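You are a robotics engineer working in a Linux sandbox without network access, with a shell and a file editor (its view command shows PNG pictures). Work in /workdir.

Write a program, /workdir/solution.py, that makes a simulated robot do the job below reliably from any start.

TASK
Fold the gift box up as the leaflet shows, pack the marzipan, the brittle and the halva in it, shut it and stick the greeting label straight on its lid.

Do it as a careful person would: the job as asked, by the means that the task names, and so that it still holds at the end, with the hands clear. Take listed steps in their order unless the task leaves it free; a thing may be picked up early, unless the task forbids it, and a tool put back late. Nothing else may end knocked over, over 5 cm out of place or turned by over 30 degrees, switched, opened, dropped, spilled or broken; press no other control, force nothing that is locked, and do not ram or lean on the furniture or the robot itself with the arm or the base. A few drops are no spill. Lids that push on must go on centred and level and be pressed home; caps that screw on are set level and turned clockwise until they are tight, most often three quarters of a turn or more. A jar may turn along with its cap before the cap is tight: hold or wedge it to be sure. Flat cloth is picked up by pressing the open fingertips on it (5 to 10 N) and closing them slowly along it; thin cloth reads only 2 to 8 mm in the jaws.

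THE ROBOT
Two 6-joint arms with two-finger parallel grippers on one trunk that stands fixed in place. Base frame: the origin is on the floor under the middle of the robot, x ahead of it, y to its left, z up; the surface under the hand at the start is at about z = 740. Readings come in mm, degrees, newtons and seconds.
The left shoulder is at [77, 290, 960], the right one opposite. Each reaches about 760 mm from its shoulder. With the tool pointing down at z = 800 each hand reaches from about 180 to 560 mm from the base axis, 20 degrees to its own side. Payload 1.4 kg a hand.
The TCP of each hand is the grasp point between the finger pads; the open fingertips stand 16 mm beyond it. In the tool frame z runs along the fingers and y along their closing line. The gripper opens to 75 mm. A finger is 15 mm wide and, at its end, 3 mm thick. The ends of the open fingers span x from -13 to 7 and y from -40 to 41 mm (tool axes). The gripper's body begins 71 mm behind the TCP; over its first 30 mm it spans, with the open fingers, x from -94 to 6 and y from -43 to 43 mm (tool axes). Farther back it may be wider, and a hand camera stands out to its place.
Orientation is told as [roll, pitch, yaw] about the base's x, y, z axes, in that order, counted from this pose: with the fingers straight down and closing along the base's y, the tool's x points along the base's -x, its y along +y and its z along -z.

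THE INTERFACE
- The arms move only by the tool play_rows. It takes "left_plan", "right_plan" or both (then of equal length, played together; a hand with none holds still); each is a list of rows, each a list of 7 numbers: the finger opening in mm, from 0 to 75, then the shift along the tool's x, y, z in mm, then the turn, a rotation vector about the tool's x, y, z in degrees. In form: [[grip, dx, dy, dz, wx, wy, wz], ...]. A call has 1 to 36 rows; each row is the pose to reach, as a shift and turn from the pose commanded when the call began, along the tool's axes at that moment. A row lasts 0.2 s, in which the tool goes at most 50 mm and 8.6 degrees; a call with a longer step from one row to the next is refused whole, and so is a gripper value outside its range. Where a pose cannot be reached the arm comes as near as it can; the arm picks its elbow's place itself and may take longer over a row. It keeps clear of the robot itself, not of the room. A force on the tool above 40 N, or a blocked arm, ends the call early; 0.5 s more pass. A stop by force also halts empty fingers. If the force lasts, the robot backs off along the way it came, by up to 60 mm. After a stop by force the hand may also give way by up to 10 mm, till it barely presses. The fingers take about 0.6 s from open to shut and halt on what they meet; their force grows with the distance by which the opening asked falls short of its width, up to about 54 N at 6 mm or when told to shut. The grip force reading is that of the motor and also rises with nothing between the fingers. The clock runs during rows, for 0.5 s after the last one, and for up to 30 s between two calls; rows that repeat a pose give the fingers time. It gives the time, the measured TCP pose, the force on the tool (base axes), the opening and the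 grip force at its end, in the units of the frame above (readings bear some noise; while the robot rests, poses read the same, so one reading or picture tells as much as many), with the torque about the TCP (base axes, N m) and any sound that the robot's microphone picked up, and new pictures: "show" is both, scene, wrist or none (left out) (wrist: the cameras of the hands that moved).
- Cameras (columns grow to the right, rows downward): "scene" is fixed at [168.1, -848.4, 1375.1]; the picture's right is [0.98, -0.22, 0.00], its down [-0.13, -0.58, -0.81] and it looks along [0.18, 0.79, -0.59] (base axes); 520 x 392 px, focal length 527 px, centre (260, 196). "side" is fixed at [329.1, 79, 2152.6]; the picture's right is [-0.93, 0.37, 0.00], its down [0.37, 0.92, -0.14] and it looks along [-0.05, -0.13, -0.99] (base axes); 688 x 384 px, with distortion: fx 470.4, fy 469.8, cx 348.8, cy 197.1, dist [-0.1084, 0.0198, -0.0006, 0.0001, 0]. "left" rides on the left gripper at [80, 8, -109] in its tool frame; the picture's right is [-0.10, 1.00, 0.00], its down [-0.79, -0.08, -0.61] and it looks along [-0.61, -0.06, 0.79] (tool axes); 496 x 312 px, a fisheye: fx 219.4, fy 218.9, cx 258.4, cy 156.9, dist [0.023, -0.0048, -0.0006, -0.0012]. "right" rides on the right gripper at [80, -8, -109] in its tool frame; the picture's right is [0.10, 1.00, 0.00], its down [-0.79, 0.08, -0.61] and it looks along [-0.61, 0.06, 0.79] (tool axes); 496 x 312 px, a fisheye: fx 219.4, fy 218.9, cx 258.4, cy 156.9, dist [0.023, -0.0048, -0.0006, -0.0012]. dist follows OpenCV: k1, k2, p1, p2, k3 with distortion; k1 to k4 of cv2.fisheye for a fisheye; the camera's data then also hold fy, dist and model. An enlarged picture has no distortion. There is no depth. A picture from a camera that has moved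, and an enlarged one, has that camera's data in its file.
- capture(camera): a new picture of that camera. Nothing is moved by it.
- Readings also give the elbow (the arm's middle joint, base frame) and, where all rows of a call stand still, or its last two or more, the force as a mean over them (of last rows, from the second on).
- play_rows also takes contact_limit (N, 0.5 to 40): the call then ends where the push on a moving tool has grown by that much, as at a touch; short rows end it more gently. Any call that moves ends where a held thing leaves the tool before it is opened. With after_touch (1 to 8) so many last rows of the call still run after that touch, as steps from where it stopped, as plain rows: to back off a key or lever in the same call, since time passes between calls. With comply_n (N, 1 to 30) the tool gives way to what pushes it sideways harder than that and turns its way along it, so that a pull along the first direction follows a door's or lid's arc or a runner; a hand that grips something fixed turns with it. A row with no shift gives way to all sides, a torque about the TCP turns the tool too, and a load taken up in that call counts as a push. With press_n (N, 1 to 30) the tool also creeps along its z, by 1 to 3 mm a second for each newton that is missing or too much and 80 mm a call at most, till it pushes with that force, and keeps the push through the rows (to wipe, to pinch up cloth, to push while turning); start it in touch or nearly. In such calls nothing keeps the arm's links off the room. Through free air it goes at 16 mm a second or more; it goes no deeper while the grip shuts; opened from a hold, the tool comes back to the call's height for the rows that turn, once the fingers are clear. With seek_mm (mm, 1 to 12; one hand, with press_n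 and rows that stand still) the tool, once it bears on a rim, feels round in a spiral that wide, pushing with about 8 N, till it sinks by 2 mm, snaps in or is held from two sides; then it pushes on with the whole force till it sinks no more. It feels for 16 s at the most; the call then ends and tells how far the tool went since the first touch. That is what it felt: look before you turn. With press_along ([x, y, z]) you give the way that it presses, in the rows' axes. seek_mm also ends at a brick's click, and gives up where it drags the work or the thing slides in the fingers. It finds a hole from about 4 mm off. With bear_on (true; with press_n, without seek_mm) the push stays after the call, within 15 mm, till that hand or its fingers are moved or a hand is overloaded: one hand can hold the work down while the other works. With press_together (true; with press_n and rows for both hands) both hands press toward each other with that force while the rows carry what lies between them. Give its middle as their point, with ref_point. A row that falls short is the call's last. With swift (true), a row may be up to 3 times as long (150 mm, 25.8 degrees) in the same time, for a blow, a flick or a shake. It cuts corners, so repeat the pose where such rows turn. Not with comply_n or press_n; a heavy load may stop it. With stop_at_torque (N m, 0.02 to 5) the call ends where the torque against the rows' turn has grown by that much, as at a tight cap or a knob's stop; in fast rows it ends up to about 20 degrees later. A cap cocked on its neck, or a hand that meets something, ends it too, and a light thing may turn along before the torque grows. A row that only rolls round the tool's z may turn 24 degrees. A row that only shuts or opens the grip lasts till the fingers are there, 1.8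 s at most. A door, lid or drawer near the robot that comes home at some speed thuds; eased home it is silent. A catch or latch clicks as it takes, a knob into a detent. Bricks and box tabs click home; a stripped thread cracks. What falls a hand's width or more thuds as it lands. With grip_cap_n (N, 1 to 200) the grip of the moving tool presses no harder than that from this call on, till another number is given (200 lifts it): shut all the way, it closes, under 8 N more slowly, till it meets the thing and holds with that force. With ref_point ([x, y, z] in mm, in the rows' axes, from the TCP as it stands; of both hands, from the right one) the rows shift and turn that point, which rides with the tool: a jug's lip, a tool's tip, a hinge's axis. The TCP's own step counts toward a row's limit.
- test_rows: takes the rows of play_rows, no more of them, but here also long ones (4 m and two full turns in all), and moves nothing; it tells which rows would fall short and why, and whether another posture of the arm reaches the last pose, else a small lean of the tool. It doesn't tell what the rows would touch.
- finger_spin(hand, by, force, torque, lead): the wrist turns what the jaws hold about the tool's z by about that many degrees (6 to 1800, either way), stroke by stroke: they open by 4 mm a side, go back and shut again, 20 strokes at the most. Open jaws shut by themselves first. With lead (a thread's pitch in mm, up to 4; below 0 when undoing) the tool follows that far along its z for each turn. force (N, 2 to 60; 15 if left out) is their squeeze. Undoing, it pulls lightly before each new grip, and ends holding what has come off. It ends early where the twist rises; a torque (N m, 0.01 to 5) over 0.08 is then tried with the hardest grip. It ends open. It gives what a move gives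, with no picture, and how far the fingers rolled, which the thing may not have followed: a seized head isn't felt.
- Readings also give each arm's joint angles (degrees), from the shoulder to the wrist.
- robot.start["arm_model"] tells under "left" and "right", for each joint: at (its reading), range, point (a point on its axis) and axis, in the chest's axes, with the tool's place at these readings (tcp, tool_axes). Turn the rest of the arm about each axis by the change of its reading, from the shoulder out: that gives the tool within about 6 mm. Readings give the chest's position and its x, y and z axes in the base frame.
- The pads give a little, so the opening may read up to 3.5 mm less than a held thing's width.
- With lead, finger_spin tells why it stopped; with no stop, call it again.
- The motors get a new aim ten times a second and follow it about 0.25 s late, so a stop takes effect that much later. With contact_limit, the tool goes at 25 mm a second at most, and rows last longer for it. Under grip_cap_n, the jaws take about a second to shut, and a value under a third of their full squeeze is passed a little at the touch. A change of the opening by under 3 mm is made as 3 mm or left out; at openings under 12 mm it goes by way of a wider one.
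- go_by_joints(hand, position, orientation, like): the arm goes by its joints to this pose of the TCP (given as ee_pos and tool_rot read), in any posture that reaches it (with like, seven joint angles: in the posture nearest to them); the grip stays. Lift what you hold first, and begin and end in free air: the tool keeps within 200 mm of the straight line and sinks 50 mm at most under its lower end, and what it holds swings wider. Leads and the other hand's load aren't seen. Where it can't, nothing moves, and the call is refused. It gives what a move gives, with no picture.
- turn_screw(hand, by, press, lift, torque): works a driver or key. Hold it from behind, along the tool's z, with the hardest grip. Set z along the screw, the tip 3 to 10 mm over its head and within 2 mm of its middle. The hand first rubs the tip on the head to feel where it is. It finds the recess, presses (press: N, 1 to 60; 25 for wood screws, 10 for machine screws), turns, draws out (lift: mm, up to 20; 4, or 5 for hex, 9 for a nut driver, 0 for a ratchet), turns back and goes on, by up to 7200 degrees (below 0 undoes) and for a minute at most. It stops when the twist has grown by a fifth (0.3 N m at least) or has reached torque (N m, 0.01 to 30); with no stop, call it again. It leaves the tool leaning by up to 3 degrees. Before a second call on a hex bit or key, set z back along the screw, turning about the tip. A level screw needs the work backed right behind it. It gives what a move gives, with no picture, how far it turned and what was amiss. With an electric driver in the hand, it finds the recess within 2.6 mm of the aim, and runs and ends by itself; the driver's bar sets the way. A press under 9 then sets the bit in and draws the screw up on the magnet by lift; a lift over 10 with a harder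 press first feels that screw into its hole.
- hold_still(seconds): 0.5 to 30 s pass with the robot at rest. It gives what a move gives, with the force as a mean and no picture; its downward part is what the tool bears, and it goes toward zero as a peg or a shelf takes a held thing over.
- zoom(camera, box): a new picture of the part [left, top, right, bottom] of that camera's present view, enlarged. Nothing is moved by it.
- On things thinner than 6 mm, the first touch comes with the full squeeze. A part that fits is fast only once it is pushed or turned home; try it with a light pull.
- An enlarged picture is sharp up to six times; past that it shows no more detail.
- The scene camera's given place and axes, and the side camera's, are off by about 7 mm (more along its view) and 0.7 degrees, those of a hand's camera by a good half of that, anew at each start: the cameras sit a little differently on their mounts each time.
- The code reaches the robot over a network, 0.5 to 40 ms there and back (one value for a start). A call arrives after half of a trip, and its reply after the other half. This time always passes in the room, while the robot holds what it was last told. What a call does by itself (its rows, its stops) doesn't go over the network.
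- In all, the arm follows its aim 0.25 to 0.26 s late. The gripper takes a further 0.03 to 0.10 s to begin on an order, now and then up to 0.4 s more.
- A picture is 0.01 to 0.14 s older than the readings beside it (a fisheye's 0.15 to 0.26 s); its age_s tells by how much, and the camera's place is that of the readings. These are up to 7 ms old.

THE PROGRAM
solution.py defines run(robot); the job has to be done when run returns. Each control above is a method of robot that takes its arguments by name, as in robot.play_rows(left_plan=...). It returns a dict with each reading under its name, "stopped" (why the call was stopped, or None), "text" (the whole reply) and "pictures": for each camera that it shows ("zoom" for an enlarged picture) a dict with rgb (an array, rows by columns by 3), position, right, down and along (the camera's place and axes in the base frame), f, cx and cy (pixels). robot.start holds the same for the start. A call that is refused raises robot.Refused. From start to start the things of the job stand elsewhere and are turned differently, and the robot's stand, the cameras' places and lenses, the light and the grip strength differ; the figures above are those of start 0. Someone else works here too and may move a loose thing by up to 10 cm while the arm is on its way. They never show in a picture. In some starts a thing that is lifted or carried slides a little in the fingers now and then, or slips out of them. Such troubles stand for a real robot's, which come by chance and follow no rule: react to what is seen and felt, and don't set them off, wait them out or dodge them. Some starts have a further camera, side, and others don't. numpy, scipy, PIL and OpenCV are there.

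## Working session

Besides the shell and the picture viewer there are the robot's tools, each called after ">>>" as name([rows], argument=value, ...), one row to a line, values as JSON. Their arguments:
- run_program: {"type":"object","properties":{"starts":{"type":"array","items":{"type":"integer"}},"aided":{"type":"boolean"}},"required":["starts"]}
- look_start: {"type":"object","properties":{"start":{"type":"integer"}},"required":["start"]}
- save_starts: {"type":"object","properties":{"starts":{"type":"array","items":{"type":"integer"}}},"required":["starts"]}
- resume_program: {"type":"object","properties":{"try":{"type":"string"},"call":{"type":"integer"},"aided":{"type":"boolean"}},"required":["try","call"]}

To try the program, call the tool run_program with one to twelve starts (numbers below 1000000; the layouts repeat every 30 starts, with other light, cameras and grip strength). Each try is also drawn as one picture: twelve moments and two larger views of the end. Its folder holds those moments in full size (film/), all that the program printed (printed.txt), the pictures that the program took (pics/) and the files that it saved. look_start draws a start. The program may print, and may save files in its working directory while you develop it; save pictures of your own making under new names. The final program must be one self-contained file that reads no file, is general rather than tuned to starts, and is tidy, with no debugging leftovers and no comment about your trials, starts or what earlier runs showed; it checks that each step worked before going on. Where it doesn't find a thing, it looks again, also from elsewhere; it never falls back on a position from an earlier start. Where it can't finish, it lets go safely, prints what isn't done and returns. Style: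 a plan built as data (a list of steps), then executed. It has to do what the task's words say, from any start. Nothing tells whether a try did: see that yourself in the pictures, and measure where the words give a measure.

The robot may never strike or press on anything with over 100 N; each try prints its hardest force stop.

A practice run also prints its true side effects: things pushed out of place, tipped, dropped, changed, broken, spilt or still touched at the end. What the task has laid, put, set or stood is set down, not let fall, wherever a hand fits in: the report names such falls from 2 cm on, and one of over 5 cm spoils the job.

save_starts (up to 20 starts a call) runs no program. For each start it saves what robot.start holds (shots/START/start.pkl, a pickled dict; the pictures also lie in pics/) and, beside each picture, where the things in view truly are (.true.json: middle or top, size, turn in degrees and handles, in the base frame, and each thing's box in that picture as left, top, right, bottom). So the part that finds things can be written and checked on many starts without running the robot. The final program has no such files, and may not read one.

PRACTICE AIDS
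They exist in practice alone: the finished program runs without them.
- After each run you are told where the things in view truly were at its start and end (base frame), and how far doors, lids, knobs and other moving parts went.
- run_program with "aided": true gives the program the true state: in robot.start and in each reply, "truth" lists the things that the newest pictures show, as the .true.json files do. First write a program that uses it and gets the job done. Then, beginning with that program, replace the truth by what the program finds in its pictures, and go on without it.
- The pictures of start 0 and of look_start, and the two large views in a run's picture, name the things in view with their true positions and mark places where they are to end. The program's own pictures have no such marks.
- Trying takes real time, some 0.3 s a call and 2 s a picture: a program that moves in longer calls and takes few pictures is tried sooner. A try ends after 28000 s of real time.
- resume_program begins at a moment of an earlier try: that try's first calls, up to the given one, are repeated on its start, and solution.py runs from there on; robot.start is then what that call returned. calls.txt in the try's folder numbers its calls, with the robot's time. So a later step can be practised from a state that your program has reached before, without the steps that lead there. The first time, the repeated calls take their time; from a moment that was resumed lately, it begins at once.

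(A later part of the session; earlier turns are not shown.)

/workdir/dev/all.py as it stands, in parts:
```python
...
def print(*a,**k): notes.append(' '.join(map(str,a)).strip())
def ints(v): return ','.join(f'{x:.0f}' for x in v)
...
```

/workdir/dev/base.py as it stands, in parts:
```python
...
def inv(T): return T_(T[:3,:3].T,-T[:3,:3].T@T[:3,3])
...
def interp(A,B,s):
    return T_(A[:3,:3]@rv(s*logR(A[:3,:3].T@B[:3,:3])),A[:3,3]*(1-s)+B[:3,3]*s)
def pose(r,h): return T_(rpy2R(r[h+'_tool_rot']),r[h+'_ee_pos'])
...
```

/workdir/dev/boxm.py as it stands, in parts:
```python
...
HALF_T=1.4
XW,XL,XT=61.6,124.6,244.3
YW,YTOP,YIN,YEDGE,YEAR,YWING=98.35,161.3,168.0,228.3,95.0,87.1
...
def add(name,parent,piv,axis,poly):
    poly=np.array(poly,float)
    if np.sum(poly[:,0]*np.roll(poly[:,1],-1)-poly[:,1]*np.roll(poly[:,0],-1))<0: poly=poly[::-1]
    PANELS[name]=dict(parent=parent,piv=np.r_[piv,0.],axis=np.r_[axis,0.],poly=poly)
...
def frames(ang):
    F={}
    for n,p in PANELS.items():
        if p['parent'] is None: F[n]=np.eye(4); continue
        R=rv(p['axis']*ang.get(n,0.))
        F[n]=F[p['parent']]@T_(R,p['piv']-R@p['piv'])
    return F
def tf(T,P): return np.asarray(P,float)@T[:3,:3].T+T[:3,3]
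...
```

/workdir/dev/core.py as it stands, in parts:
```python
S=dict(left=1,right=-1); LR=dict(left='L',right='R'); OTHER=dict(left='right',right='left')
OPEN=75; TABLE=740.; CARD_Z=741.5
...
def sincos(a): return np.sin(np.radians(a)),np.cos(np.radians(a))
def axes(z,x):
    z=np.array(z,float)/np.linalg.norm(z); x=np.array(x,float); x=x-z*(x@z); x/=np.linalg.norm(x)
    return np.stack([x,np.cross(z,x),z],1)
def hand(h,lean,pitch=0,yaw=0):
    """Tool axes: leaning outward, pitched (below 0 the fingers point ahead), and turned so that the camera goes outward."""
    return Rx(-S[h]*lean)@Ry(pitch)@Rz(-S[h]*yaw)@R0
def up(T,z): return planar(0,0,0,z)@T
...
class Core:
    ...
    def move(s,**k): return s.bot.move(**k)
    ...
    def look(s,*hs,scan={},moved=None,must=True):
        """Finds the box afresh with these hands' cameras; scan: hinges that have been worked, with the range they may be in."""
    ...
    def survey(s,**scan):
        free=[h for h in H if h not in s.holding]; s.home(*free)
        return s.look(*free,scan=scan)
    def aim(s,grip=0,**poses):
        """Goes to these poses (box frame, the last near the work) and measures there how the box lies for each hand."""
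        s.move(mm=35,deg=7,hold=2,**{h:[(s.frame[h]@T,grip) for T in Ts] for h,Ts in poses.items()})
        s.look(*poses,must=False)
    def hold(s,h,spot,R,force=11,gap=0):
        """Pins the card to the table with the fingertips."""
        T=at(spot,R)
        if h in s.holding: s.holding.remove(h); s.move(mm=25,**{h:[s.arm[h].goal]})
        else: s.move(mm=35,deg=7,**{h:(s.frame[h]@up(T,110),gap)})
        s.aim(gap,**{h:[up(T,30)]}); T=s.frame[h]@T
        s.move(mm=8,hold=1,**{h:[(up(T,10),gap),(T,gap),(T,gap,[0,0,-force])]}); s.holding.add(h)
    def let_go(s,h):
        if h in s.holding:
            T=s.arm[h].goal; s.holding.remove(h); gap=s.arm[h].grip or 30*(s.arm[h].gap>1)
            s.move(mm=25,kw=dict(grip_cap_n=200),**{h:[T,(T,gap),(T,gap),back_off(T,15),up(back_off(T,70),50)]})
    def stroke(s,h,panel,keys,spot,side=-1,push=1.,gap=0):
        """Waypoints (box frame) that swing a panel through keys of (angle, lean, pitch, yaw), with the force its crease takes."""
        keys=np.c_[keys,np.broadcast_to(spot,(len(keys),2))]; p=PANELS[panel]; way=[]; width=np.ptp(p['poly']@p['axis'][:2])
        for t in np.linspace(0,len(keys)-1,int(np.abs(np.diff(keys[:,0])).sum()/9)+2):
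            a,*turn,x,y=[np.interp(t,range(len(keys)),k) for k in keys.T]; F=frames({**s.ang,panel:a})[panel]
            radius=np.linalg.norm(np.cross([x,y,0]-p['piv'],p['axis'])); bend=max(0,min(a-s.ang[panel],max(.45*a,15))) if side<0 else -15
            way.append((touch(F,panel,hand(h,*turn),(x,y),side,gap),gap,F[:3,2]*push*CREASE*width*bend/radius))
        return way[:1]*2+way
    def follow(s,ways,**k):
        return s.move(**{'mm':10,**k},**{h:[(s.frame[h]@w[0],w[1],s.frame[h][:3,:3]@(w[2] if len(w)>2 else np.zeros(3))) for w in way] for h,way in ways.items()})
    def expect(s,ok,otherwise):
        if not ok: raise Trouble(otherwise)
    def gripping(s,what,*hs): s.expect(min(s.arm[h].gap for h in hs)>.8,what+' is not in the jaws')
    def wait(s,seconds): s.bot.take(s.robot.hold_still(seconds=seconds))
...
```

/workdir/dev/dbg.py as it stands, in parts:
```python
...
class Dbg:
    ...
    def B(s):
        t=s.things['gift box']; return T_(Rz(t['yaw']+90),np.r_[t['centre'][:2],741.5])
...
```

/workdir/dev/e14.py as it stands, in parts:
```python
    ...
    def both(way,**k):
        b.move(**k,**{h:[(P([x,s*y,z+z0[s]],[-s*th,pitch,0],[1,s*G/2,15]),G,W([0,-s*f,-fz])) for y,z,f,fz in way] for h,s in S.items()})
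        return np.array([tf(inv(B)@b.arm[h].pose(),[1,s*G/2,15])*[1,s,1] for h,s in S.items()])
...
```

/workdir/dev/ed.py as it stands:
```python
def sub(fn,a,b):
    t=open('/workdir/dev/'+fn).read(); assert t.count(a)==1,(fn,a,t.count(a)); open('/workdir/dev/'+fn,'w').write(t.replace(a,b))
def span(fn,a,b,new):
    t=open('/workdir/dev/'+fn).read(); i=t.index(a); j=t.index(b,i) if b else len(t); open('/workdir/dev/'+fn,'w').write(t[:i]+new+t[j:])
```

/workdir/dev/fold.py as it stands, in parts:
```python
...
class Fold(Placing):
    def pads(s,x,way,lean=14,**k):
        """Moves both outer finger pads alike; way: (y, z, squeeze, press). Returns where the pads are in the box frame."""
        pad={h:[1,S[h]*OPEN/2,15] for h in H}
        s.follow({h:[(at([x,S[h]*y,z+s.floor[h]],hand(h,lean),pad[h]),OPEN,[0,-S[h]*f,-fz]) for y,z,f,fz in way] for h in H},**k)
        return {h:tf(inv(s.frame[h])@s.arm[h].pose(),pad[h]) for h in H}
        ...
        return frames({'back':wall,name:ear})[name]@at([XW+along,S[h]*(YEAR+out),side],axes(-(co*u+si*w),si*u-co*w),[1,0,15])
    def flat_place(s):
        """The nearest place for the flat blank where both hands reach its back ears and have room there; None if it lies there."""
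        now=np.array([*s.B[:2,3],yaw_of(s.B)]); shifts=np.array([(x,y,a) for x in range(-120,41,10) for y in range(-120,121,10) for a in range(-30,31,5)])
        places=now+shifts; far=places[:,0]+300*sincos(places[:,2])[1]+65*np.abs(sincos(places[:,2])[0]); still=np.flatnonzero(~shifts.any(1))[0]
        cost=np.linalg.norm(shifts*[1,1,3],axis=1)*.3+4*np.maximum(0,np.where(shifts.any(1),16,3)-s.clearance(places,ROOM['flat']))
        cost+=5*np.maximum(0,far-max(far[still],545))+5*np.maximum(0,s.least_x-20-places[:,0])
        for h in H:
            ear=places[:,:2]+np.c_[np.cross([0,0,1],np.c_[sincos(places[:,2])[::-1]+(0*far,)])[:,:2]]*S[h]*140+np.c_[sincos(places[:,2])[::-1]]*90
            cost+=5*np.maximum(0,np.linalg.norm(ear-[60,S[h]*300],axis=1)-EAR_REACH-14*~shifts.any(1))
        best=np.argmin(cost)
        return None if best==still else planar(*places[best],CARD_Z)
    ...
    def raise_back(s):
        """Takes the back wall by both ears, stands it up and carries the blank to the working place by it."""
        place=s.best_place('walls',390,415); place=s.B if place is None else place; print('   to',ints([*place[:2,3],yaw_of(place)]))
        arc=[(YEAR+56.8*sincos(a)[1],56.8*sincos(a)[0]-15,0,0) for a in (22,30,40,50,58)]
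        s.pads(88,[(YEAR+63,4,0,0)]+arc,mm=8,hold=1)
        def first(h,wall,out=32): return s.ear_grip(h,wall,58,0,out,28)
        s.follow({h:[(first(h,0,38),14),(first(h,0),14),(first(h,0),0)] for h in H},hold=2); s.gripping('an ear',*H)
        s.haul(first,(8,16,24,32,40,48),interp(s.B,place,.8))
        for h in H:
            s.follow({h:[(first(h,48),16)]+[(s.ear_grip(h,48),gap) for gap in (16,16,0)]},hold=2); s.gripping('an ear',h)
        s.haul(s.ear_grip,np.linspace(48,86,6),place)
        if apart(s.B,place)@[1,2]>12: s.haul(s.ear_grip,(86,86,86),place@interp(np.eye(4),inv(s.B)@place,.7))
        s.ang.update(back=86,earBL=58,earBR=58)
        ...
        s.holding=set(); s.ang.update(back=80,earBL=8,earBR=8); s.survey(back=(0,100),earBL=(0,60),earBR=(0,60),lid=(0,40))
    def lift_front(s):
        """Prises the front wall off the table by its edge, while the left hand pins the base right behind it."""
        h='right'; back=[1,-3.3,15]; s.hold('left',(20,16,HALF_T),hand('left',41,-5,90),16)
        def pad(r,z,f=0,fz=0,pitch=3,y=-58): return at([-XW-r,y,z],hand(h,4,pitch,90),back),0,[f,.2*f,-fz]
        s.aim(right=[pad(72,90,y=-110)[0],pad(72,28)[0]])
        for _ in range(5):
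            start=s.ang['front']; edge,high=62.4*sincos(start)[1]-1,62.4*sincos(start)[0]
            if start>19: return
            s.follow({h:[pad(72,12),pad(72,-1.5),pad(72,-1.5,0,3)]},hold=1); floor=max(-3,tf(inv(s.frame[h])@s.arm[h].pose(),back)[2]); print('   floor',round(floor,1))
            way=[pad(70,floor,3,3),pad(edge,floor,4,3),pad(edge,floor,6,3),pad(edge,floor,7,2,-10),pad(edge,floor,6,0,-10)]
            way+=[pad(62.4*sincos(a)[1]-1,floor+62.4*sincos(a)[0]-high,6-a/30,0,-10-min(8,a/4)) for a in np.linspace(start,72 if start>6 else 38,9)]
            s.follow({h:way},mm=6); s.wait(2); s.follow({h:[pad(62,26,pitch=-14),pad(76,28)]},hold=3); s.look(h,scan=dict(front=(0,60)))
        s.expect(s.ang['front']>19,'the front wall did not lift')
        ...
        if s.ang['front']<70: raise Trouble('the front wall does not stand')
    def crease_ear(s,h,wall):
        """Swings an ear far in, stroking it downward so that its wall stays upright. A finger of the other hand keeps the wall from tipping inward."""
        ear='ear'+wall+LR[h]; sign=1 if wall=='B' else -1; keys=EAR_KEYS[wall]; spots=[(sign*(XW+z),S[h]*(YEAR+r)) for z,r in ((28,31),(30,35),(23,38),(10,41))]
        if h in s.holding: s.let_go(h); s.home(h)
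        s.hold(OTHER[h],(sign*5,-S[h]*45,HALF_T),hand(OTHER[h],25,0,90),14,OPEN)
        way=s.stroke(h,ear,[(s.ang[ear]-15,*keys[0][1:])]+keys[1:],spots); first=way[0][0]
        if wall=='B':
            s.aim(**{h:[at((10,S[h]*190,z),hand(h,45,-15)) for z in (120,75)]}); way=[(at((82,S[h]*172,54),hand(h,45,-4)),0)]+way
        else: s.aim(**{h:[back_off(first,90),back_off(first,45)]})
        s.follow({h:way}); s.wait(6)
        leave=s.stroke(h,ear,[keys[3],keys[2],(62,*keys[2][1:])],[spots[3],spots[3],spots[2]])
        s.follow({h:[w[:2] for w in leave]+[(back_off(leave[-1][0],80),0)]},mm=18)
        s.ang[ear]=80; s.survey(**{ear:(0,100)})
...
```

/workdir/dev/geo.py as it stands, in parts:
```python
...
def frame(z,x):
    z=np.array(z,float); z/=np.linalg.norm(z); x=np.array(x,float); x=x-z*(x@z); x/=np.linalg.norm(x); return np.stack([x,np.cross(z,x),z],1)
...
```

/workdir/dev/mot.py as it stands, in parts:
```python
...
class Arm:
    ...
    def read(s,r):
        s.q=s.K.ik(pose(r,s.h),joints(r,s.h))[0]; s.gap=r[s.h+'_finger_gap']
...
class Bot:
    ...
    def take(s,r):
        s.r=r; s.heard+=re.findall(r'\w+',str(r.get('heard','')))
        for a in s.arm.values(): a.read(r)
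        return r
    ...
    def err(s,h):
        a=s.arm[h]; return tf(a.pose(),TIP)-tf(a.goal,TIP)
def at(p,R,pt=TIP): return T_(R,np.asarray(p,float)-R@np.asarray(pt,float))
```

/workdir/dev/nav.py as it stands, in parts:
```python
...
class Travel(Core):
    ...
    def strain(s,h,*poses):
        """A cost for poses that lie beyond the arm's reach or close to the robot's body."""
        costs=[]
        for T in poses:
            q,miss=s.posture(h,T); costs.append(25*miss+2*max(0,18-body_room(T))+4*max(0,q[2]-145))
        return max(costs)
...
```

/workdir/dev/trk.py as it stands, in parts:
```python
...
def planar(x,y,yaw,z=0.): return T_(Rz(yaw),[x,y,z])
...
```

```bash
cd /workdir; cat dev/boxm.py; cat dev/drv.py; cat dev/x1.py dev/x2.py dev/all.py
```

```text
# ---- the blank, flat, in the box frame: x to the lid, y to the left, z up from the card's middle plane
HALF_T=1.4
XW,XL,XT=61.6,124.6,244.3
YW,YTOP,YIN,YEDGE,YEAR,YWING=98.35,161.3,168.0,228.3,95.0,87.1
def mir(pts,sx=1,sy=1):
    p=np.array(pts,float)*[sx,sy]
    return p if sx*sy>0 else p[::-1]
def sym(pts):
    p=np.array(pts,float); return np.vstack([p,(p*[1,-1])[::-1]])
EAR=[(64.5,95),(121.7,95),(119.4,127),(105.8,151.8),(68.5,151.8),(64.5,148)]
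WING=[(126.5,87.1),(237.2,87.1),(218.3,140.6),(178.3,140.6),(161.3,131.4),(146.3,119.7),(138.3,111.8),(132,103),(128,95)]
PANELS={}
def add(name,parent,piv,axis,poly):
    poly=np.array(poly,float)
    if np.sum(poly[:,0]*np.roll(poly[:,1],-1)-poly[:,1]*np.roll(poly[:,0],-1))<0: poly=poly[::-1]
    PANELS[name]=dict(parent=parent,piv=np.r_[piv,0.],axis=np.r_[axis,0.],poly=poly)
add('base',None,(0,0),(1,0),sym([(-XW,YW),(XW,YW)]))
add('front','base',(-XW,0),(0,1),sym([(-XW,YEAR),(-124,YEAR),(-124,10),(-117,7),(-114,2)]))
add('back','base',(XW,0),(0,-1),sym([(XW,YEAR),(XL,YEAR)]))
add('lid','back',(XL,0),(0,-1),sym([(XL,YWING),(XT,YWING)]))
add('tuck','lid',(XT,0),(0,-1),sym([(XT,82.5),(283,82.3),(291.5,78.6),(297.2,71.4),(300.6,62)]))
for s,n in ((1,'L'),(-1,'R')):
    add('outer'+n,'base',(0,s*YW),(s,0),mir([(-62.5,YW),(62.5,YW),(62.5,YTOP),(-62.5,YTOP)],1,s))
    add('top'+n,'outer'+n,(0,s*YTOP),(s,0),mir([(-58,YTOP),(58,YTOP),(58,YIN),(-58,YIN)],1,s))
    add('inner'+n,'top'+n,(0,s*YIN),(s,0),mir([(-58,YIN),(58,YIN),(55.3,228.3),(-55.3,228.3)],1,s))
    add('earF'+n,'front',(0,s*YEAR),(s,0),mir(EAR,-1,s))
    add('earB'+n,'back',(0,s*YEAR),(s,0),mir(EAR,1,s))
    add('wing'+n,'lid',(0,s*YWING),(s,0),mir(WING,1,s))
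def frames(ang):
    F={}
    for n,p in PANELS.items():
        if p['parent'] is None: F[n]=np.eye(4); continue
        R=rv(p['axis']*ang.get(n,0.))
        F[n]=F[p['parent']]@T_(R,p['piv']-R@p['piv'])
    return F
def tf(T,P): return np.asarray(P,float)@T[:3,:3].T+T[:3,3]
def flat_outline(step=4.):
    pts,nrm=[],[]
    polys=[p['poly'].astype(np.float32) for p in PANELS.values()]
    for poly in polys:
        for a,b in zip(poly,np.roll(poly,-1,0)):
            L=np.linalg.norm(b-a)
            if L<6: continue
            d=(b-a)/L; n=np.array([d[1],-d[0]])
            for s in np.linspace(2.5,L-2.5,max(1,int(L/step))):
                q=a+d*s
                if abs(q[1])>227 and 19<abs(q[0])<45: continue
                if all(cv2.pointPolygonTest(o,tuple(float(v) for v in q+n*k),False)<0 for o in polys for k in (1,7)):
                    pts.append(q); nrm.append(n)
    z=np.zeros((len(pts),1))
    return np.hstack([pts,z]),np.hstack([nrm,z])
def sample(img,u):
    u=(u-.5).astype(np.float32)
    return cv2.remap(img,u[...,0],u[...,1],cv2.INTER_LINEAR,borderMode=cv2.BORDER_CONSTANT,borderValue=np.nan)
def delta(x): return T_(rv(x[3:6]),x[:3])
def draw_box(img,p,B,ang,C=None,scale=1,col=(255,0,255)):
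    F=frames(ang)
    for n,q in PANELS.items():
        poly=q['poly']; pts=np.vstack([np.linspace(a,b,6) for a,b in zip(poly,np.roll(poly,-1,0))])
        u=project(p,tf(B@F[n],np.c_[pts,np.full(len(pts),HALF_T)]),C)*scale-.5
        cv2.polylines(img,[(u*16).astype(np.int32)],True,col,1,cv2.LINE_AA,4)
    return img
_print=print; _log=[]
def print(*a,**k):
    if LOUD: _print(*a,**k)
    with open('log.txt','a') as f: _print(*a,**k,file=f)
LOUD=0
def ints(v): return ','.join(f'{x:.0f}' for x in v)
SHORT={'front wall':'front','back wall':'back','lid':'lid','tuck flap':'tuck'}
for s_,n_ in (('left','L'),('right','R')):
    SHORT.update({s_+' outer wall':'outer'+n_,s_+' wall top':'top'+n_,s_+' inner wall':'inner'+n_,s_+' front ear':'earF'+n_,s_+' back ear':'earB'+n_,s_+' lid wing':'wing'+n_})
class Rec:
    def __init__(s,robot,n):
        s._r=robot; s.start=robot.start; s.Refused=robot.Refused; s.n=n; s.things={}; s.fresh={}; s.eat(robot.start)
    def eat(s,r):
        for t in r.get('truth',[]):
            s.things[t['name']]=t
            if 'now' in t and t['name'][9:] in SHORT: s.fresh[SHORT[t['name'][9:]]]=t['now']
    def __getattr__(s,n):
        def f(**k):
            if n=='play_rows': s.fresh={}
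            r=getattr(s._r,n)(**k); s.n+=1; s.eat(r)
            if 'heard' in r: print('   HEARD',s.n,r['heard'])
            return r
        return f
class Dev(Job):
    def check_things(s):
        T=s.robot.things
        for n,P in {**s.sweets,'greeting label':s.label}.items():
            if n in T: print('   ',n[:4],ints([*(P[:2,3]-T[n]['centre'][:2]),(yaw_of(P)-T[n]['yaw']+45)%90-45]),end='')
        print()
    def rel(s,name,turn=0):
        t=s.robot.things.get(name)
        if not t: return ''
        D=inv(s.true_B())@planar(*t['centre'][:2],t['yaw']+turn,t['centre'][2]); return ints([*D[:3,3],yaw_of(D),t['tilt']])
    def label_truth(s): return s.rel('greeting label',90)
    def lies(s,name): s.view('left'); print('   lies',s.rel(name),round(s.packed[name]))
    def view(s,camera):
        v=super().view(camera); s.views.append((s.step,camera,v.p,v.C,{h:(a.pose(),a.gap) for h,a in s.arm.items()},dict(s.robot.things))); return v
    def true_B(s):
        t=s.robot.things.get('gift box')
        if not t: return s.B
        lid=s.robot.things.get('gift box lid')
        if s.ang['lid']>84 and lid and lid['now']>84: return planar(*lid['centre'][:2],np.degrees(np.arctan2(lid['axis'][0],-lid['axis'][1])),CARD_Z)@planar(-LID_MIDDLE,0,0)
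        return planar(*t['centre'][:2],t['yaw']+90,CARD_Z)
    def seen(s,hs,f):
        r=s.robot; D=inv(s.true_B())@f.B if r.things else np.eye(4); bad=[f'{n}={f.ang[n]:.0f}({a:.0f})' for n,a in r.fresh.items() if abs(a-f.ang[n])>(25 if n[:3] in ('top','inn') else 7)]
        if bad or not f.sound() or f.share<.66 or np.linalg.norm(D[:2,3])>20 or VERBOSE:
            print(f'  look#{len(s.log)}',''.join(h[0] for h in hs),f.count,f'{f.share:.2f} d{ints([*D[:2,3],yaw_of(D)])}',*bad,*[ints(e[:3]) for e in f.errors if VERBOSE])
        s.log.append(dict(step=s.step,views=[(v.p,v.C,v.pivot,v.error) for v in f.views],hs=hs,hands={h:(a.pose(),a.gap) for h,a in s.arm.items()},B0=s.B,ang0=dict(s.ang),B=f.B,ang=dict(f.ang),shifts=f.shifts,true=dict(r.fresh),trueB=s.true_B() if r.things else None))
    def peek(s,name='',cam='scene',size=210,at=(10,0,60)):
        p=s.cams.get(cam) or s.robot.capture(camera=cam)['pictures'][cam]; s.cams[cam]=p
        if cam in H: p=s.robot.capture(camera=cam)['pictures'][cam]; s.cams.pop(cam)
        m=tf(s.B,at) if cam not in H else tf(pose(s.bot.r,cam),TIP); u=project(p,m); w=size*p['f']/np.linalg.norm(m-p['position']); hh,ww=p['rgb'].shape[:2]
        r=s.robot.zoom(camera=cam,box=[int(v) for v in (max(0,u[0]-w),max(0,u[1]-w*.7),min(ww,u[0]+w),min(hh,u[1]+w*.7))])
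        s.peeks.append((f'{s.step} {name}',r['pictures']['zoom']['rgb']))
    def state(s,names=None): return ' '.join(f'{n}={a:.0f}' for n,a in s.ang.items() if abs(a)>9 and n not in s.robot.fresh and names is None).upper()+' '+ ' '.join(f'{n}={a:.0f}' for n,a in sorted(s.robot.fresh.items()) if (abs(a)>4 if names is None else n in names))
    def follow(s,ways,**k):
        n=max(map(len,ways.values()))
        if not TRACE or n<=TRACE[0] or not s.step.startswith(TSTEP): return super().follow(ways,**k)
        for i in range(0,n,TRACE[0]):
            r=super().follow({h:w[i:i+TRACE[0]] or w[-1:] for h,w in ways.items()},**k); [s.robot.capture(camera=c) for c in list(s.cams)+list(ways)]
            print('   ',i,ints([*s.true_B()[:2,3],yaw_of(s.true_B()),s.robot.things['gift box']['tilt']]),s.state(TRACE[1:]).split('  ')[-1],*[f'{ints(tf(inv(s.frame[h])@s.arm[h].pose(),TIP))} e{ints(s.frame[h][:3,:3].T@s.bot.err(h))}' for h in ways],*[f'F{ints(s.bot.r[h+"_wrist_force"])}' for h in H],*[f'dq{(s.arm[h].qc-s.arm[h].q).round(1)}' for h in ways if DQ])
            if TPEEK: s.peek(str(i),**TPEEK)
        return r
    def wait(s,seconds):
        super().wait(seconds)
        if PEEK and seconds>=PEEK: s.peek('wait',**WPEEK); [s.robot.capture(camera=c) for c in WCAM]; [s.robot.capture(camera=c) for c in s.cams]; print('   held',ints([*s.true_B()[:2,3],yaw_of(s.true_B())]) if s.robot.things else '',s.state(WATCH),*[f'e{ints(s.bot.err(h))}' for h in H])
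    def attempt(s,stage,steps):
        s.stage=stage.name; s.index=len(stage.steps)-len(steps); super().attempt(stage,steps)
    def perform(s,name,*args):
        s.count+=1; s.index+=1; s.step=f'{s.count}{name}'
        if name=='recover':
            s.troubles.append(f'{s.last}@{s.robot.n}'); s.index=99; s.peek('trouble'); [s.view(h) for h in H]
            if len(s.troubles)>MAXT: raise Finished
        s.last=s.step; super().perform(name,*args); t=s.robot.things.get('gift box')
        print(s.count,name,*[a for a in args if isinstance(a,str)],'@',s.robot.n,ints([*t['centre'][:2],t['yaw']+90,t['tilt']]) if t else '',s.state())
        d={k:v for k,v in s.__dict__.items() if k not in ('robot','bot','arm','log','peeks','views')}
        pickle.dump({**d,'n':s.robot.n,'things':s.robot.things,'carrying':s.bot.carrying,'heard':s.bot.heard,'arm':{h:a.__dict__|{'K':a.K.__dict__} for h,a in s.arm.items()}},open(f'state{s.count}.pkl','wb'))
        if ' '.join([name,*map(str,args)]).startswith(LAST): raise Finished
class Finished(Exception): pass
def drive(robot,resume=None):
    """resume: (run, number of the last step done)"""
    if resume:
        import glob
        def off(f):
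            a=pickle.load(open(f,'rb'))['arm']; return sum(np.abs(a[h]['q']-joints(robot.start,h)).sum() for h in H)
        f=min((f for r in resume.split(',') for f in glob.glob(f'/workdir/runs/{r}*/state*.pkl')),key=lambda f:(round(off(f),1),-int(f.split('state')[-1][:-4])))
        if off(f)>2: _print('NO STATE',f,off(f)); return
        d=pickle.load(open(f,'rb')); s=Dev.__new__(Dev); s.robot=Rec(robot,d.pop('n')); s.robot.things=d.pop('things')
        s.bot=Bot.__new__(Bot); s.bot.robot=s.robot; s.bot.r=robot.start; s.bot.heard=d.pop('heard'); s.bot.carrying=d.pop('carrying') or {}; s.arm=s.bot.arm={}
        for h,v in d.pop('arm').items():
            a=s.arm[h]=Arm.__new__(Arm); a.__dict__.update(v); a.K=Kin.__new__(Kin); a.K.__dict__.update(v['K'])
        s.__dict__.update(d); s.ang.update(FIX); s.__dict__.update(SET)
    else: s=Dev(Rec(robot,0)); s.cams={c:p for c,p in robot.start['pictures'].items() if c not in H}; s.count=-1
    open('log.txt','w').close(); s.log=[]; s.peeks=[]; s.views=[]; s.troubles=[]; trail=[]; play=s.bot.play; plan=build_plan()
    def logged(ways,*a,**k):
        trail.extend((s.step,h,s.B,w[0],w[1],dict(s.ang),s.frame[h],s.robot.n,[(ways[g][min(i,len(ways[g])-1)][:2] if g in ways else (a.goal,a.grip)) for g,a in s.arm.items() if g!=h][0]) for h,v in ways.items() for i,w in enumerate(v)); return play(ways,*a,**k)
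    s.bot.play=logged
    try:
        if resume:
            stage=next(t for t in plan if t.name==s.stage); s.attempt(stage,stage.steps[s.index:])
        s.work(plan); _print('DONE',s.robot.n,'label',s.label_truth(),*[s.rel(n) for n in SWEETS],s.troubles)
    except Finished: _print('END',s.step,s.robot.n,s.troubles)
    except (Trouble,robot.Refused) as e: print('GIVEUP',s.step,e); _print('GIVEUP',s.step,s.robot.n,e,s.troubles); s.peek('trouble'); [s.view(h) for h in H]
    finally: pickle.dump((s.log,s.peeks),open('log.pkl','wb')); pickle.dump(s.views,open('views.pkl','wb')); pickle.dump(trail,open('trail.pkl','wb'))
DQ=0; WATCH=None; WPEEK={}; WCAM=(); VERBOSE=0; PEEK=3; FIX={}; SET={}; TRACE=None; TPEEK=None; TSTEP=""; MAXT=3
def trace_moves(cams=('scene',),**pk):
    def move(s,**k):
        r=s.bot.move(**k); [s.robot.capture(camera=c) for c in cams]; B=s.true_B()
        print('   mv',s.robot.n,ints([*B[:2,3],yaw_of(B)]),s.label_truth(),*[f'{h[0]}:{ints(tf(inv(s.frame[h])@s.arm[h].pose(),TIP))} e{ints(s.bot.err(h))}' for h in H if h in k],s.state(WATCH or ()).split('  ')[-1])
        if pk: s.peek(**pk)
        return r
    Dev.move=move
def lf(s):
    h='right'; s.hold('left',(25,45,HALF_T),hand('left',41,-5,90),17)
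    def mk(gap,lean,yaw):
        c=[1,gap/2,15] if gap else [1,-3.3,15]
        return c,lambda r,z,f=0,fz=0,pitch=3,y=-66:(at([-XW-r,y,z],hand(h,lean,pitch,yaw),c),gap,[f,0,-fz])
    for gap,lean,yaw,p0,N in VAR:
        c,pad=mk(gap,lean,yaw); out=[]; s.aim(gap,right=[pad(72,28,0,0,p0)[0]])
        def tell():
            p=tf(inv(s.frame[h])@s.arm[h].pose(),c); s.robot.capture(camera=h); out.append(f"({p[0]:.1f},{p[2]-fl:.1f}|{s.robot.fresh.get('front',-1):.1f})")
        s.follow({h:[pad(68,12,0,0,p0),pad(68,-1.5,0,0,p0),pad(68,-1.5,1,3,p0)]},hold=1); fl=max(-3,tf(inv(s.frame[h])@s.arm[h].pose(),c)[2])
        s.follow({h:[pad(66,fl,4,3,p0),pad(61.4,fl,N,3,p0),pad(61.4,fl,N,3,p0),pad(61.4,fl,N,0,p0)]},mm=4,hold=2); tell()
        for a in (7,12,17): s.follow({h:[pad(62.4*sincos(a)[1]-1,fl+62.4*sincos(a)[0],N,0,p0)]},mm=3); tell()
        s.follow({h:[pad(74,20,0,0,p0),pad(45,20,0,0,p0),pad(45,0,0,2,p0),pad(45,20,0,0,p0),pad(74,20,0,0,p0)]})
        print(gap,lean,yaw,p0,N,*out)
    raise Finished
Dev.lift_front=lf
VAR=((40,0,90,-12,6),(40,-3,90,-12,6),(40,-6,90,-12,6),(40,0,85,-12,6),(40,0,95,-12,6),(40,-4,96,-12,6),(40,3,86,-12,6),(60,0,90,-5,6),(40,0,90,-12,4.5))
import sys; sys.argv=['x','end']
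exec(open('/workdir/dev/all.py').read().split("if __name__")[0])
s=make(0); _print(s.arm['right'].K.rng)
def grip(h,wall,ear,slant,out=28,along=36):
    u,w=np.array([0,S[h],0.]),np.array([-1,0,0.]); si,co=sincos(slant); name='earF'+LR[h]
    return frames({'front':wall,name:ear})[name]@at([-XW-along,S[h]*(YEAR+out),0],axes(-(co*u+si*w),co*w-si*u),[1,0,15])
KEYS=((0,55,-10),(25,50,10),(50,38,28),(75,12,42),(90,-22,45),(80,-22,45),(90,-22,55))
for x in (370,410):
  for y in (-110,-20,60):
    for a in (-12,12):
        B=planar(x,y,a,CARD_Z); o=[]
        for h in H:
            o.append(h[0]+':')
            for k in KEYS:
                T=B@grip(h,*k); q,e=s.posture(h,T); o.append(f'{e:.0f}/{min(99,body_room(T)):.0f}/{q[5]:.0f}')
        _print(x,y,a,*o)
for k in KEYS: T=grip('right',*k); _print(k,ints(T[:3,2]*100),ints(T[:3,0]*100),hand_cloud(0).dot(T[2,:3]).min()+T[2,3])
"""dry run of all layouts on an ideal robot: python3 dev/all.py LASTSTEP [layouts]; prints reach and body-guard margins by step"""
import os,sys,collections,glob,json,pickle
os.chdir('/workdir/dev')
exec(''.join(open(f+'.py').read() for f in 'base boxm vis kin mot trk bars core nav place fold side pack lid label steps'.split()))
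_print=print; notes=[]
def print(*a,**k): notes.append(' '.join(map(str,a)).strip())
def ints(v): return ','.join(f'{x:.0f}' for x in v)
def shot(i):
    d=pickle.load(open(f'/workdir/shots/{i}/start.pkl','rb')); T={}
    for f in glob.glob(f'/workdir/shots/{i}/pics/*.true.json'):
        for t in json.load(open(f))['things']: T[t['name']]=t
    return d,T
class Mock:
    class Refused(Exception): pass
    def __getattr__(s,n): return lambda **k: collections.defaultdict(float,stopped=None)
Bot.take=lambda s,r:r; Bot.press=lambda s,*a:s.heard.append('click'); _play=Bot.play; _shun=shun_body; _rows=Arm.rows
def play(s,ways,**k):
    for h,v in ways.items():
        a=s.arm[h]; q=a.q
        for T,g,F in v:
            q,e=a.K.ik(T,q,spare=3.5); m=job.worst.setdefault((job.step,h[0]),[99,0,99]); m[0]=min(m[0],body_room(T)); m[1]=max(m[1],e); m[2]=min(m[2],150-q[2])
            job.trail.append((job.step,h,job.B,T,g,dict(job.ang),job.frame[h],0,[(b.goal,b.grip) for o,b in s.arm.items() if o!=h][0]))
        a.q=a.qc=q; a.goal=a.cmd=T; a.grip=g; a.gap=max(g,9)
Bot.play=play; Arm.pose=lambda s:s.goal if hasattr(s,'goal') else s.K.fk(s.q)
fit_block=lambda v,n,T,*a:(T,1,1)
class Dry(Job):
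    def look(s,*h,scan={},**k):
        if 'front' in scan and s.step=='lift_front': s.ang['front']+=14
        for n in scan:
            if n[:3] in('ear','win') and s.ang[n]>70: s.ang[n]=85
    def view(s,*a): pass
    def expect(s,*a): pass
    def wait(s,*a): pass
    def spot(s,*a): return 0
    def spot_label(s): return 0
    def in_reach(s,*a): return True
    def lies(s,*a): pass
    def label_truth(s): return ''
    def shut(s,*a): pass
def make(i):
    global job
    d,T=shot(i); r=Mock(); r.start=d; s=job=Dry(r); b=T['gift box']; s.B=planar(*b['centre'][:2],b['yaw']+90,CARD_Z); s.frame={h:s.B for h in H}; s.least_x=s.B[0,3]-65-.9*abs(yaw_of(s.B))
    s.sweets={n:planar(*T[n]['centre'][:2],T[n]['yaw'],BOARD_Z) for n in SWEETS}; L=T['greeting label']; s.label=planar(*L['centre'][:2],L['yaw']+90,LABEL_Z); s.calibrated=True
    places=np.array([t[:2,3] for t in s.sweets.values()]); row=np.linalg.svd(places-places.mean(0))[2][0]; s.board=planar(*places.mean(0),np.degrees(np.arctan2(row[1],row[0])),BOARD_Z)
    s.worst={}; s.trail=[]; s.step='start'; s.move(**{h:at(LOOKOUTS[h][0],hand(h,0,-15,70)) for h in H}); return s
def one(i):
    s=make(i); notes.clear(); out=[]; start=ints([*s.B[:2,3],yaw_of(s.B)])
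    try:
        for stage in build_plan()[2:]:
            for name,*args in stage.steps:
                s.step=name+''.join(str(a)[0] for a in args); getattr(s,name)(*args)
                if name==sys.argv[1]: raise StopIteration
    except StopIteration: pass
    os.makedirs(f'/workdir/runs/dry{i}_',exist_ok=True); pickle.dump(s.trail,open(f'/workdir/runs/dry{i}_/trail.pkl','wb'))
    return f'{i} {start} '+' '.join(n.replace('drag to ','D').replace('to ','>') for n in notes if n[:2] in('dr','to','ti') and n[:4]!='tilt')+' | '+' '.join(f'{st}:{h}'+f'b{m[0]:.0f}'*int(m[0]<float(os.environ.get('BL',8)))+f'e{m[1]:.0f}'*int(m[1]>float(os.environ.get('EL',2)))+f'q{150-m[2]:.0f}'*int(m[2]<0) for (st,h),m in s.worst.items() if m[2]<0 or m[0]<float(os.environ.get('BL',8)) or m[1]>float(os.environ.get('EL',2)))
if __name__=='__main__':
    import multiprocessing as mp
    for l in mp.Pool(2).imap(one,eval(sys.argv[2]) if len(sys.argv)>2 else range(30)): _print(l)
```

```bash
cd /workdir; cat dev/tchk.py; cat dev/lg.sh; for k in 4 6 28; do echo == $k; C=200 dev/lg.sh 114 $k | tail -n 12; done
```

```text
exec(open('/workdir/dev/geo.py').read())
import os
run=sorted(glob.glob('/workdir/runs/*'),key=os.path.getmtime)[-1] if sys.argv[1]=='-' else glob.glob(f'/workdir/runs/{sys.argv[1]}*')[0]
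trail=pickle.load(open(run+'/trail.pkl','rb')); lim=float(os.environ.get('L',5)); out={}; last={}; Q={}
for step,h,B,T,g,ang,E,n,(To,go) in trail:
    if len(sys.argv)>2 and not any(step.startswith(a) for a in sys.argv[2:]): continue
    if h in last and np.abs(last[h]-T).max()<.01: continue
    last[h]=T; Q[h]=reach(h,T,Q.get(h))[0]; pp=parts(h,T,g,Q[h]); tip=tf(inv(E)@T,TIP)
    far={k:(P[np.linalg.norm(P-tf(T,TIP),axis=1)>g/2+32] if k[0]=='f' else P) for k,P in pp.items()}
    c=clear(far,E,ang,lim=lim)
    if np.linalg.norm(T[:3,3]-To[:3,3])<220:
        d=hh(pp,parts(h,To,go))
        if d[0]<16: c['HH']=d[0]
    for k,v in c.items():
        key=(step,h[0],k.replace('f+','f').replace('f-','f'))
        if key not in out or v<out[key][0]: out[key]=(v,n,tip)
cur=None
for (step,h,k),(v,n,tip) in out.items():
    if step!=cur: print('\n'+step,end=': '); cur=step
    print(f"{h} {k}={v}@{n}({','.join(str(int(x)) for x in tip)})",end='; ')
#!/bin/sh
# lg.sh RUN START [from step]
awk -v f="${3:-0}" 'BEGIN{p=(f==0)} /^[0-9]+ [a-z_]+ /{if($1>=f-1)p=1} p' /workdir/runs/$1_start$2/log.txt | sed -E 's/ [A-Z]{3,6}=-?[0-9]+//g; s/ [a-zA-Z]+=(8[6-9]|9[0-3])\b//g' | cut -c1-${C:-190}
== 4
   held 368,-113,14 earBL=5 earBR=-5 e-2,2,-3 e-22,-1,13
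   held 375,-101,10 back=138 earBR=-11 earFR=8 outerR=9 e-3,0,-1 e-6,5,7
6 crease_back @ 89 370,-111,11,0 earBL=7
   floor -3
   floor -3
7 lift_front @ 105 375,-112,12,0  back=78 earBL=7 front=22
   HITCH stopped in row 23 (left hand): the force on the tool passed its limit at 40 N (the readings are from after the 311,-157,801
fold the front wall up: stopped in row 23 (left hand): the force on the tool passed its limit at 40 N (the readings are from after the stop); the commanded pose is now the measured one
9 recover @ 117 384,-110,15,0 earBL=7
10 lift_front @ 123 385,-111,15,0  back=74 earBL=7 front=21
   HITCH stopped in row 2 (left hand): the force on the tool passed its limit at 40 N (the readings are from after the  361,-150,786
fold the front wall up: stopped in row 2 (left hand): the force on the tool passed its limit at 40 N (the readings are from after the stop); the commanded pose is now the measured one
== 6
fold the front wall up: stopped in row 6 (left hand): the force on the tool passed its limit at 40 N (the readings are from after the stop); the commanded pose is now the measured one
   HITCH row 6 (row 6: the arm would meet the other arm; short by 16.0 mm and 0.0 degrees) 400,112,800
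   HITCH row 1 (row 1: the arm would meet the other arm; short by 34.0 mm and 0.0 degrees) 398,122,814
   HITCH row 1 (row 1: the arm would meet the other arm; short by 28.0 mm and 1.0 degrees) 398,130,829
   HITCH row 1 (row 1: the arm would meet the other arm; short by 37.0 mm and 1.0 degrees) 398,139,844
   HITCH row 1 (row 1: the arm would meet the other arm; short by 46.0 mm and 1.0 degrees) 398,147,859
   HITCH row 1 (row 1: the arm would meet the other arm; short by 4.0 mm and 1.0 degrees) 270,-6,755
8 recover @ 109 406,55,4,0 earBR=12
   floor -1.3
9 lift_front @ 120 408,54,5,0  back=77 earBR=12 front=29
   held 409,54,5  back=77 earBR=11 earFL=-10 earFR=-10 front=140 e-5,3,-4 e-4,2,-0
10 crease_front @ 131 409,53,5,0 earBR=11
== 28
   held 361,61,12 back=138 earBR=-7 earFR=5 outerR=5 e-1,1,1 e-10,3,-3
6 crease_back @ 81 390,61,14,0 earBL=6 earBR=11
   floor -1.2
  look#10 r 131 0.72 d5,4,-1 front=0(10)
   floor 0.2
  look#11 r 118 0.34 d11,-9,-7
fold the front wall up: the box is not to be made out
8 recover @ 106 396,57,15,0 earBL=6 earBR=11
   floor -0.8
9 lift_front @ 117 398,56,15,0  back=76 earBL=6 earBR=11 front=32
   held 399,56,15  back=76 earBL=6 earBR=11 earFL=-6 earFR=-6 front=138 e-5,6,-3 e-7,3,1
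10 crease_front @ 128 399,55,15,0 earBL=6 earBR=11
```

```bash
cd /workdir; cat > /tmp/e.py <<'EOF'
exec(open('/workdir/dev/ed.py').read())
span('fold.py','    def pads(s,x,way','    def flat_place(s)','''    def pads(s,x,ways,**k):
        """Moves outer finger pads along ways of (y, z, squeeze, press). Returns where the pads are in the box frame."""
        pad={h:[1,S[h]*OPEN/2,15] for h in ways}; pitch=12*(x<-63)
        s.follow({h:[(at([x,S[h]*y,z+s.floor[h]],hand(h,14,pitch),pad[h]),OPEN,[0,-S[h]*f,-fz]) for y,z,f,fz in way] for h,way in ways.items()},**k)
        return {h:tf(inv(s.frame[h])@s.arm[h].pose(),pad[h]) for h in ways}
    def prise(s,x,root,length,top=40,lifting=H):
        """Squeezes the edges of two opposite flaps between the hands' pads and lifts one or both off the table."""
        edge=root+length; s.floor={h:0 for h in H}; both=partial(dict.fromkeys,H)
        s.aim(OPEN,**{h:[at([x,S[h]*(edge+12),z],hand(h,14,12*(x<-63)),[1,S[h]*OPEN/2,15]) for z in (90,28)] for h in H})
        p=s.pads(x,both([(edge+12,12,0,0),(edge+12,-1.5,0,0),(edge+12,-1.5,0,4)]),hold=1); s.floor={h:p[h][2]+1.5 for h in H}
        s.pads(x,both([(edge-2,-1.5,0,4),(edge-2,-1.5,9,4)]),mm=5,hold=1)
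        arc=[(edge-2,-1.5,9,0)]+[(root+length*sincos(a)[1]-2,length*sincos(a)[0]-3,9*(1-a/70),0) for a in (6,12,20,30,top)]
        s.pads(x,{h:arc if h in lifting else [(edge-2,-1.5,w[2],4) for w in arc] for h in H},mm=5,hold=10)
        s.pads(x,{h:[(arc[-1][0]+4,arc[-1][1]-6,0,0) if h in lifting else (edge+8,0,0,0),(edge+12,20,0,0)] for h in H},mm=12,hold=2)
    def stand_ears(s,x,*hs):
        """Gets the outer pads under the edges of prised ears and swings these up for the jaws to take."""
        s.pads(x,dict.fromkeys(hs,[(YEAR+63,4,0,0)]+[(YEAR+56.8*sincos(a)[1],56.8*sincos(a)[0]-15,0,0) for a in (22,30,40,50,58)]),mm=8,hold=1)
    def ear_grip(s,h,wall,ear=58,slant=38,out=32,along=38,side=0,end='back'):
        """The tool's pose (box frame) with an ear between the pads, the fingers slanted in the ear's plane."""
        u,w=np.array([0,S[h],0.]),np.array([1,0,0.]); sign=1 if end=='back' else -1; si,co=sincos(sign*slant); name='ear'+end[0].upper()+LR[h]
        return frames({end:wall,name:ear})[name]@at([sign*(XW+along),S[h]*(YEAR+out),side],axes(-(co*u+si*w),si*u-co*w),[1,0,15])
''')
sub('fold.py','''        arc=[(YEAR+56.8*sincos(a)[1],56.8*sincos(a)[0]-15,0,0) for a in (22,30,40,50,58)]
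        s.pads(88,[(YEAR+63,4,0,0)]+arc,mm=8,hold=1)
''','''        s.stand_ears(88,*H)
''')
span('fold.py','    def lift_front(s)','    def crease_ear(s','''    def front_grip(s,h,wall,ear,slant,out=28,side=0): return s.ear_grip(h,wall,ear,slant,out,36,side,'front')
    def pin_base(s,h):
        """Pins the base where the front wall can be folded far over it."""
        s.hold(h,(21,S[h]*45,HALF_T),hand(h,41,0,90),13,20)
    def lift_front(s):
        """Prises a front ear up and raises the front wall by it, while the other hand pins the base."""
        if s.ang['front']>25: return
        h=min(H,key=lambda h:s.strain(h,*[s.B@s.front_grip(h,*key) for key in FRONT_KEYS])); o=OTHER[h]; ear='earF'+LR[h]; print('to',h)
        s.prise(-88,YEAR,56.8,lifting=[h]); s.ang[ear]=16; s.look(*H,scan={ear:(0,40)}); s.expect(s.ang[ear]>7,'the ear did not lift')
        s.follow({o:[(up(inv(s.frame[o])@s.arm[o].goal,90),OPEN)]},mm=30); s.pin_base(o); s.stand_ears(-88,h)
        s.follow({h:[(s.front_grip(h,*FRONT_KEYS[0],out),gap) for out,gap in ((36,14),(28,14),(28,0))]},hold=2); s.gripping('the ear',h)
        keys=[np.add(a,t*np.subtract(b,a)) for a,b in zip(FRONT_KEYS,FRONT_KEYS[1:]) for t in (1/3,2/3,1)]
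        s.follow({h:[(s.front_grip(h,*key),0) for key in keys]},hold=1); s.wait(3)
        away=s.front_grip(h,*FRONT_KEYS[-2],80)
        s.follow({h:[(s.front_grip(h,*FRONT_KEYS[-2]),gap) for gap in (0,30,30)]+[(away,30),(up(away,60),30)]},mm=15,deg=7)
        s.ang.update({'front':45,ear:0}); s.survey(front=(0,90),**{ear:(-20,40)}); s.expect(s.ang['front']>25,'the front wall did not rise')
    def crease_front(s):
        """Pushes the front wall far over, so that it stays upright."""
        if not s.holding: s.pin_base('left')
        o,=s.holding; h=OTHER[o]; start=s.ang['front']+5
        way=s.stroke(h,'front',[(start,14,np.interp(start,(35,60),(-28,-12)),90),(90,32,-12,78),(115,38,-12,50),(146,40,-15,22)],(-XW-46,S[h]*24))
        ready=planar(-14,0,0,-3)@way[0][0]; s.aim(**{h:[up(ready,90),up(ready,30)]})
        s.follow({h:[(ready,0)]+way+[(*way[-1][:2],way[-1][2]*1.6)]}); s.wait(8)
        s.follow({h:[w[:2] for w in way[::-2][:4]]+[(at((-100,S[h]*40,60),hand(h,28,-12,80)),0),(at((-90,S[h]*90,120),hand(h,20,-5,80)),0)]},mm=18)
        s.let_go(o); s.ang.update(front=80); s.survey(front=(0,100))
''')
open('/workdir/dev/fold.py','a').write("FRONT_KEYS=[(0,55,-10),(25,50,10),(50,38,28),(75,12,44),(88,-18,54)]\n")
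sub('core.py','''        s.move(mm=8,hold=1,**{h:[(up(T,10),gap),(T,gap),(T,gap,[0,0,-force])]}); s.holding.add(h)''',
'''        s.move(mm=8,hold=2,**{h:[(up(T,10),gap),(T,gap),(T,gap,[0,0,-6])]}); e=s.bot.err(h)[2]; T=up(T,e)
        s.move(mm=8,**{h:[(up(T,2),gap,[0,0,-6]),(T,gap,[0,0,-force])]}); s.holding.add(h); print('   hold',round(e,1),round(s.bot.err(h)[2],1),ints(s.bot.r[h+'_wrist_force']))''')
sub('all.py',"if 'front' in scan and s.step=='lift_front': s.ang['front']+=14","pass")
EOF
python3 /tmp/e.py; grep -n "prise\|pads(" dev/side.py dev/lid.py dev/pack.py | cut -c1-170; time OMP_NUM_THREADS=1 BL=4 python3 dev/all.py crease_front
```

```text
0 288,-128,-7 D288,-98,3 >390,-90,5 >right >right | 
1 379,-35,-3 >390,0,0 >right >right | crease_back:rq152 lift_front:re2q153
2 274,2,-28 >390,-60,0 >left >right | raise_back:rb-1q155 crease_back:rq150 lift_front:rq154
3 235,-115,-3 D225,-95,7 >390,-70,0 >left >right | crease_back:rq151 lift_front:rq153
4 397,-82,-30 D297,-132,-5 >390,-110,15 >right >right | crease_front:rq156
5 242,-21,-2 >410,0,0 >right >left | lift_front:le2
6 304,100,32 D284,80,27 >390,50,0 >right >left | raise_back:lq152 crease_back:lq150 lift_front:lq155
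7 317,-31,-7 >390,-20,0 >left >right | crease_back:lq151 lift_front:rq154
8 258,-9,4 >390,-100,0 >left >right | crease_back:rq151
9 295,-152,23 D275,-112,28 >410,-90,10 >right >right | raise_back:lb-0
10 279,-105,3 >390,-130,10 >right >right | crease_front:rq157
11 276,-7,21 >390,30,0 >right >left | crease_back:rq150 lift_front:lq155
12 462,-98,-29 D392,-58,1 >392,-58,1 >left >right | drag_blank:le4 lift_front:rq152
13 299,-137,28 >410,-140,-5 >left >right | crease_front:rq150
14 282,16,6 >390,-80,0 >left >right | crease_back:rq151 lift_front:rq152
15 315,-141,4 D305,-111,4 >390,-110,5 >right >right | crease_front:rq153
16 360,-109,-8 D360,-89,-3 >390,-80,0 >left >right | crease_back:rq151 lift_front:rq152
17 317,89,-8 >390,20,10 >right >right | crease_back:lq154
18 345,-86,18 >390,-20,0 >left >right | crease_back:lq151 lift_front:rq154
19 258,31,4 >390,-20,0 >left >right | crease_back:lq151 lift_front:rq154
20 268,-120,2 >390,-140,0 >right >right | crease_front:rq156
21 409,16,4 >390,0,0 >right >right | crease_back:rq152 lift_front:re2q153
22 341,-159,19 >390,-110,0 >left >right | crease_back:rq151 crease_front:rq151
23 450,-157,-11 D390,-107,9 >390,-107,9 >right >right | crease_front:rq154
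24 348,-42,-16 D328,-62,-11 >390,-70,5 >right >right | 
25 353,-28,-8 D343,-8,-8 >390,20,0 >right >left | crease_back:rq151 lift_front:lq154
26 288,24,-26 >390,0,0 >right >right | crease_back:rq152 lift_front:re2q153
27 310,-24,10 >390,-50,5 >right >right | 
28 329,10,4 D319,30,9 >390,50,15 >right >right | raise_back:lq156 crease_back:lq159
29 428,-21,17 D398,-21,7 >398,-21,7 >right >right | 
real	0m35.822s
user	1m7.192s
sys	0m0.830s
```

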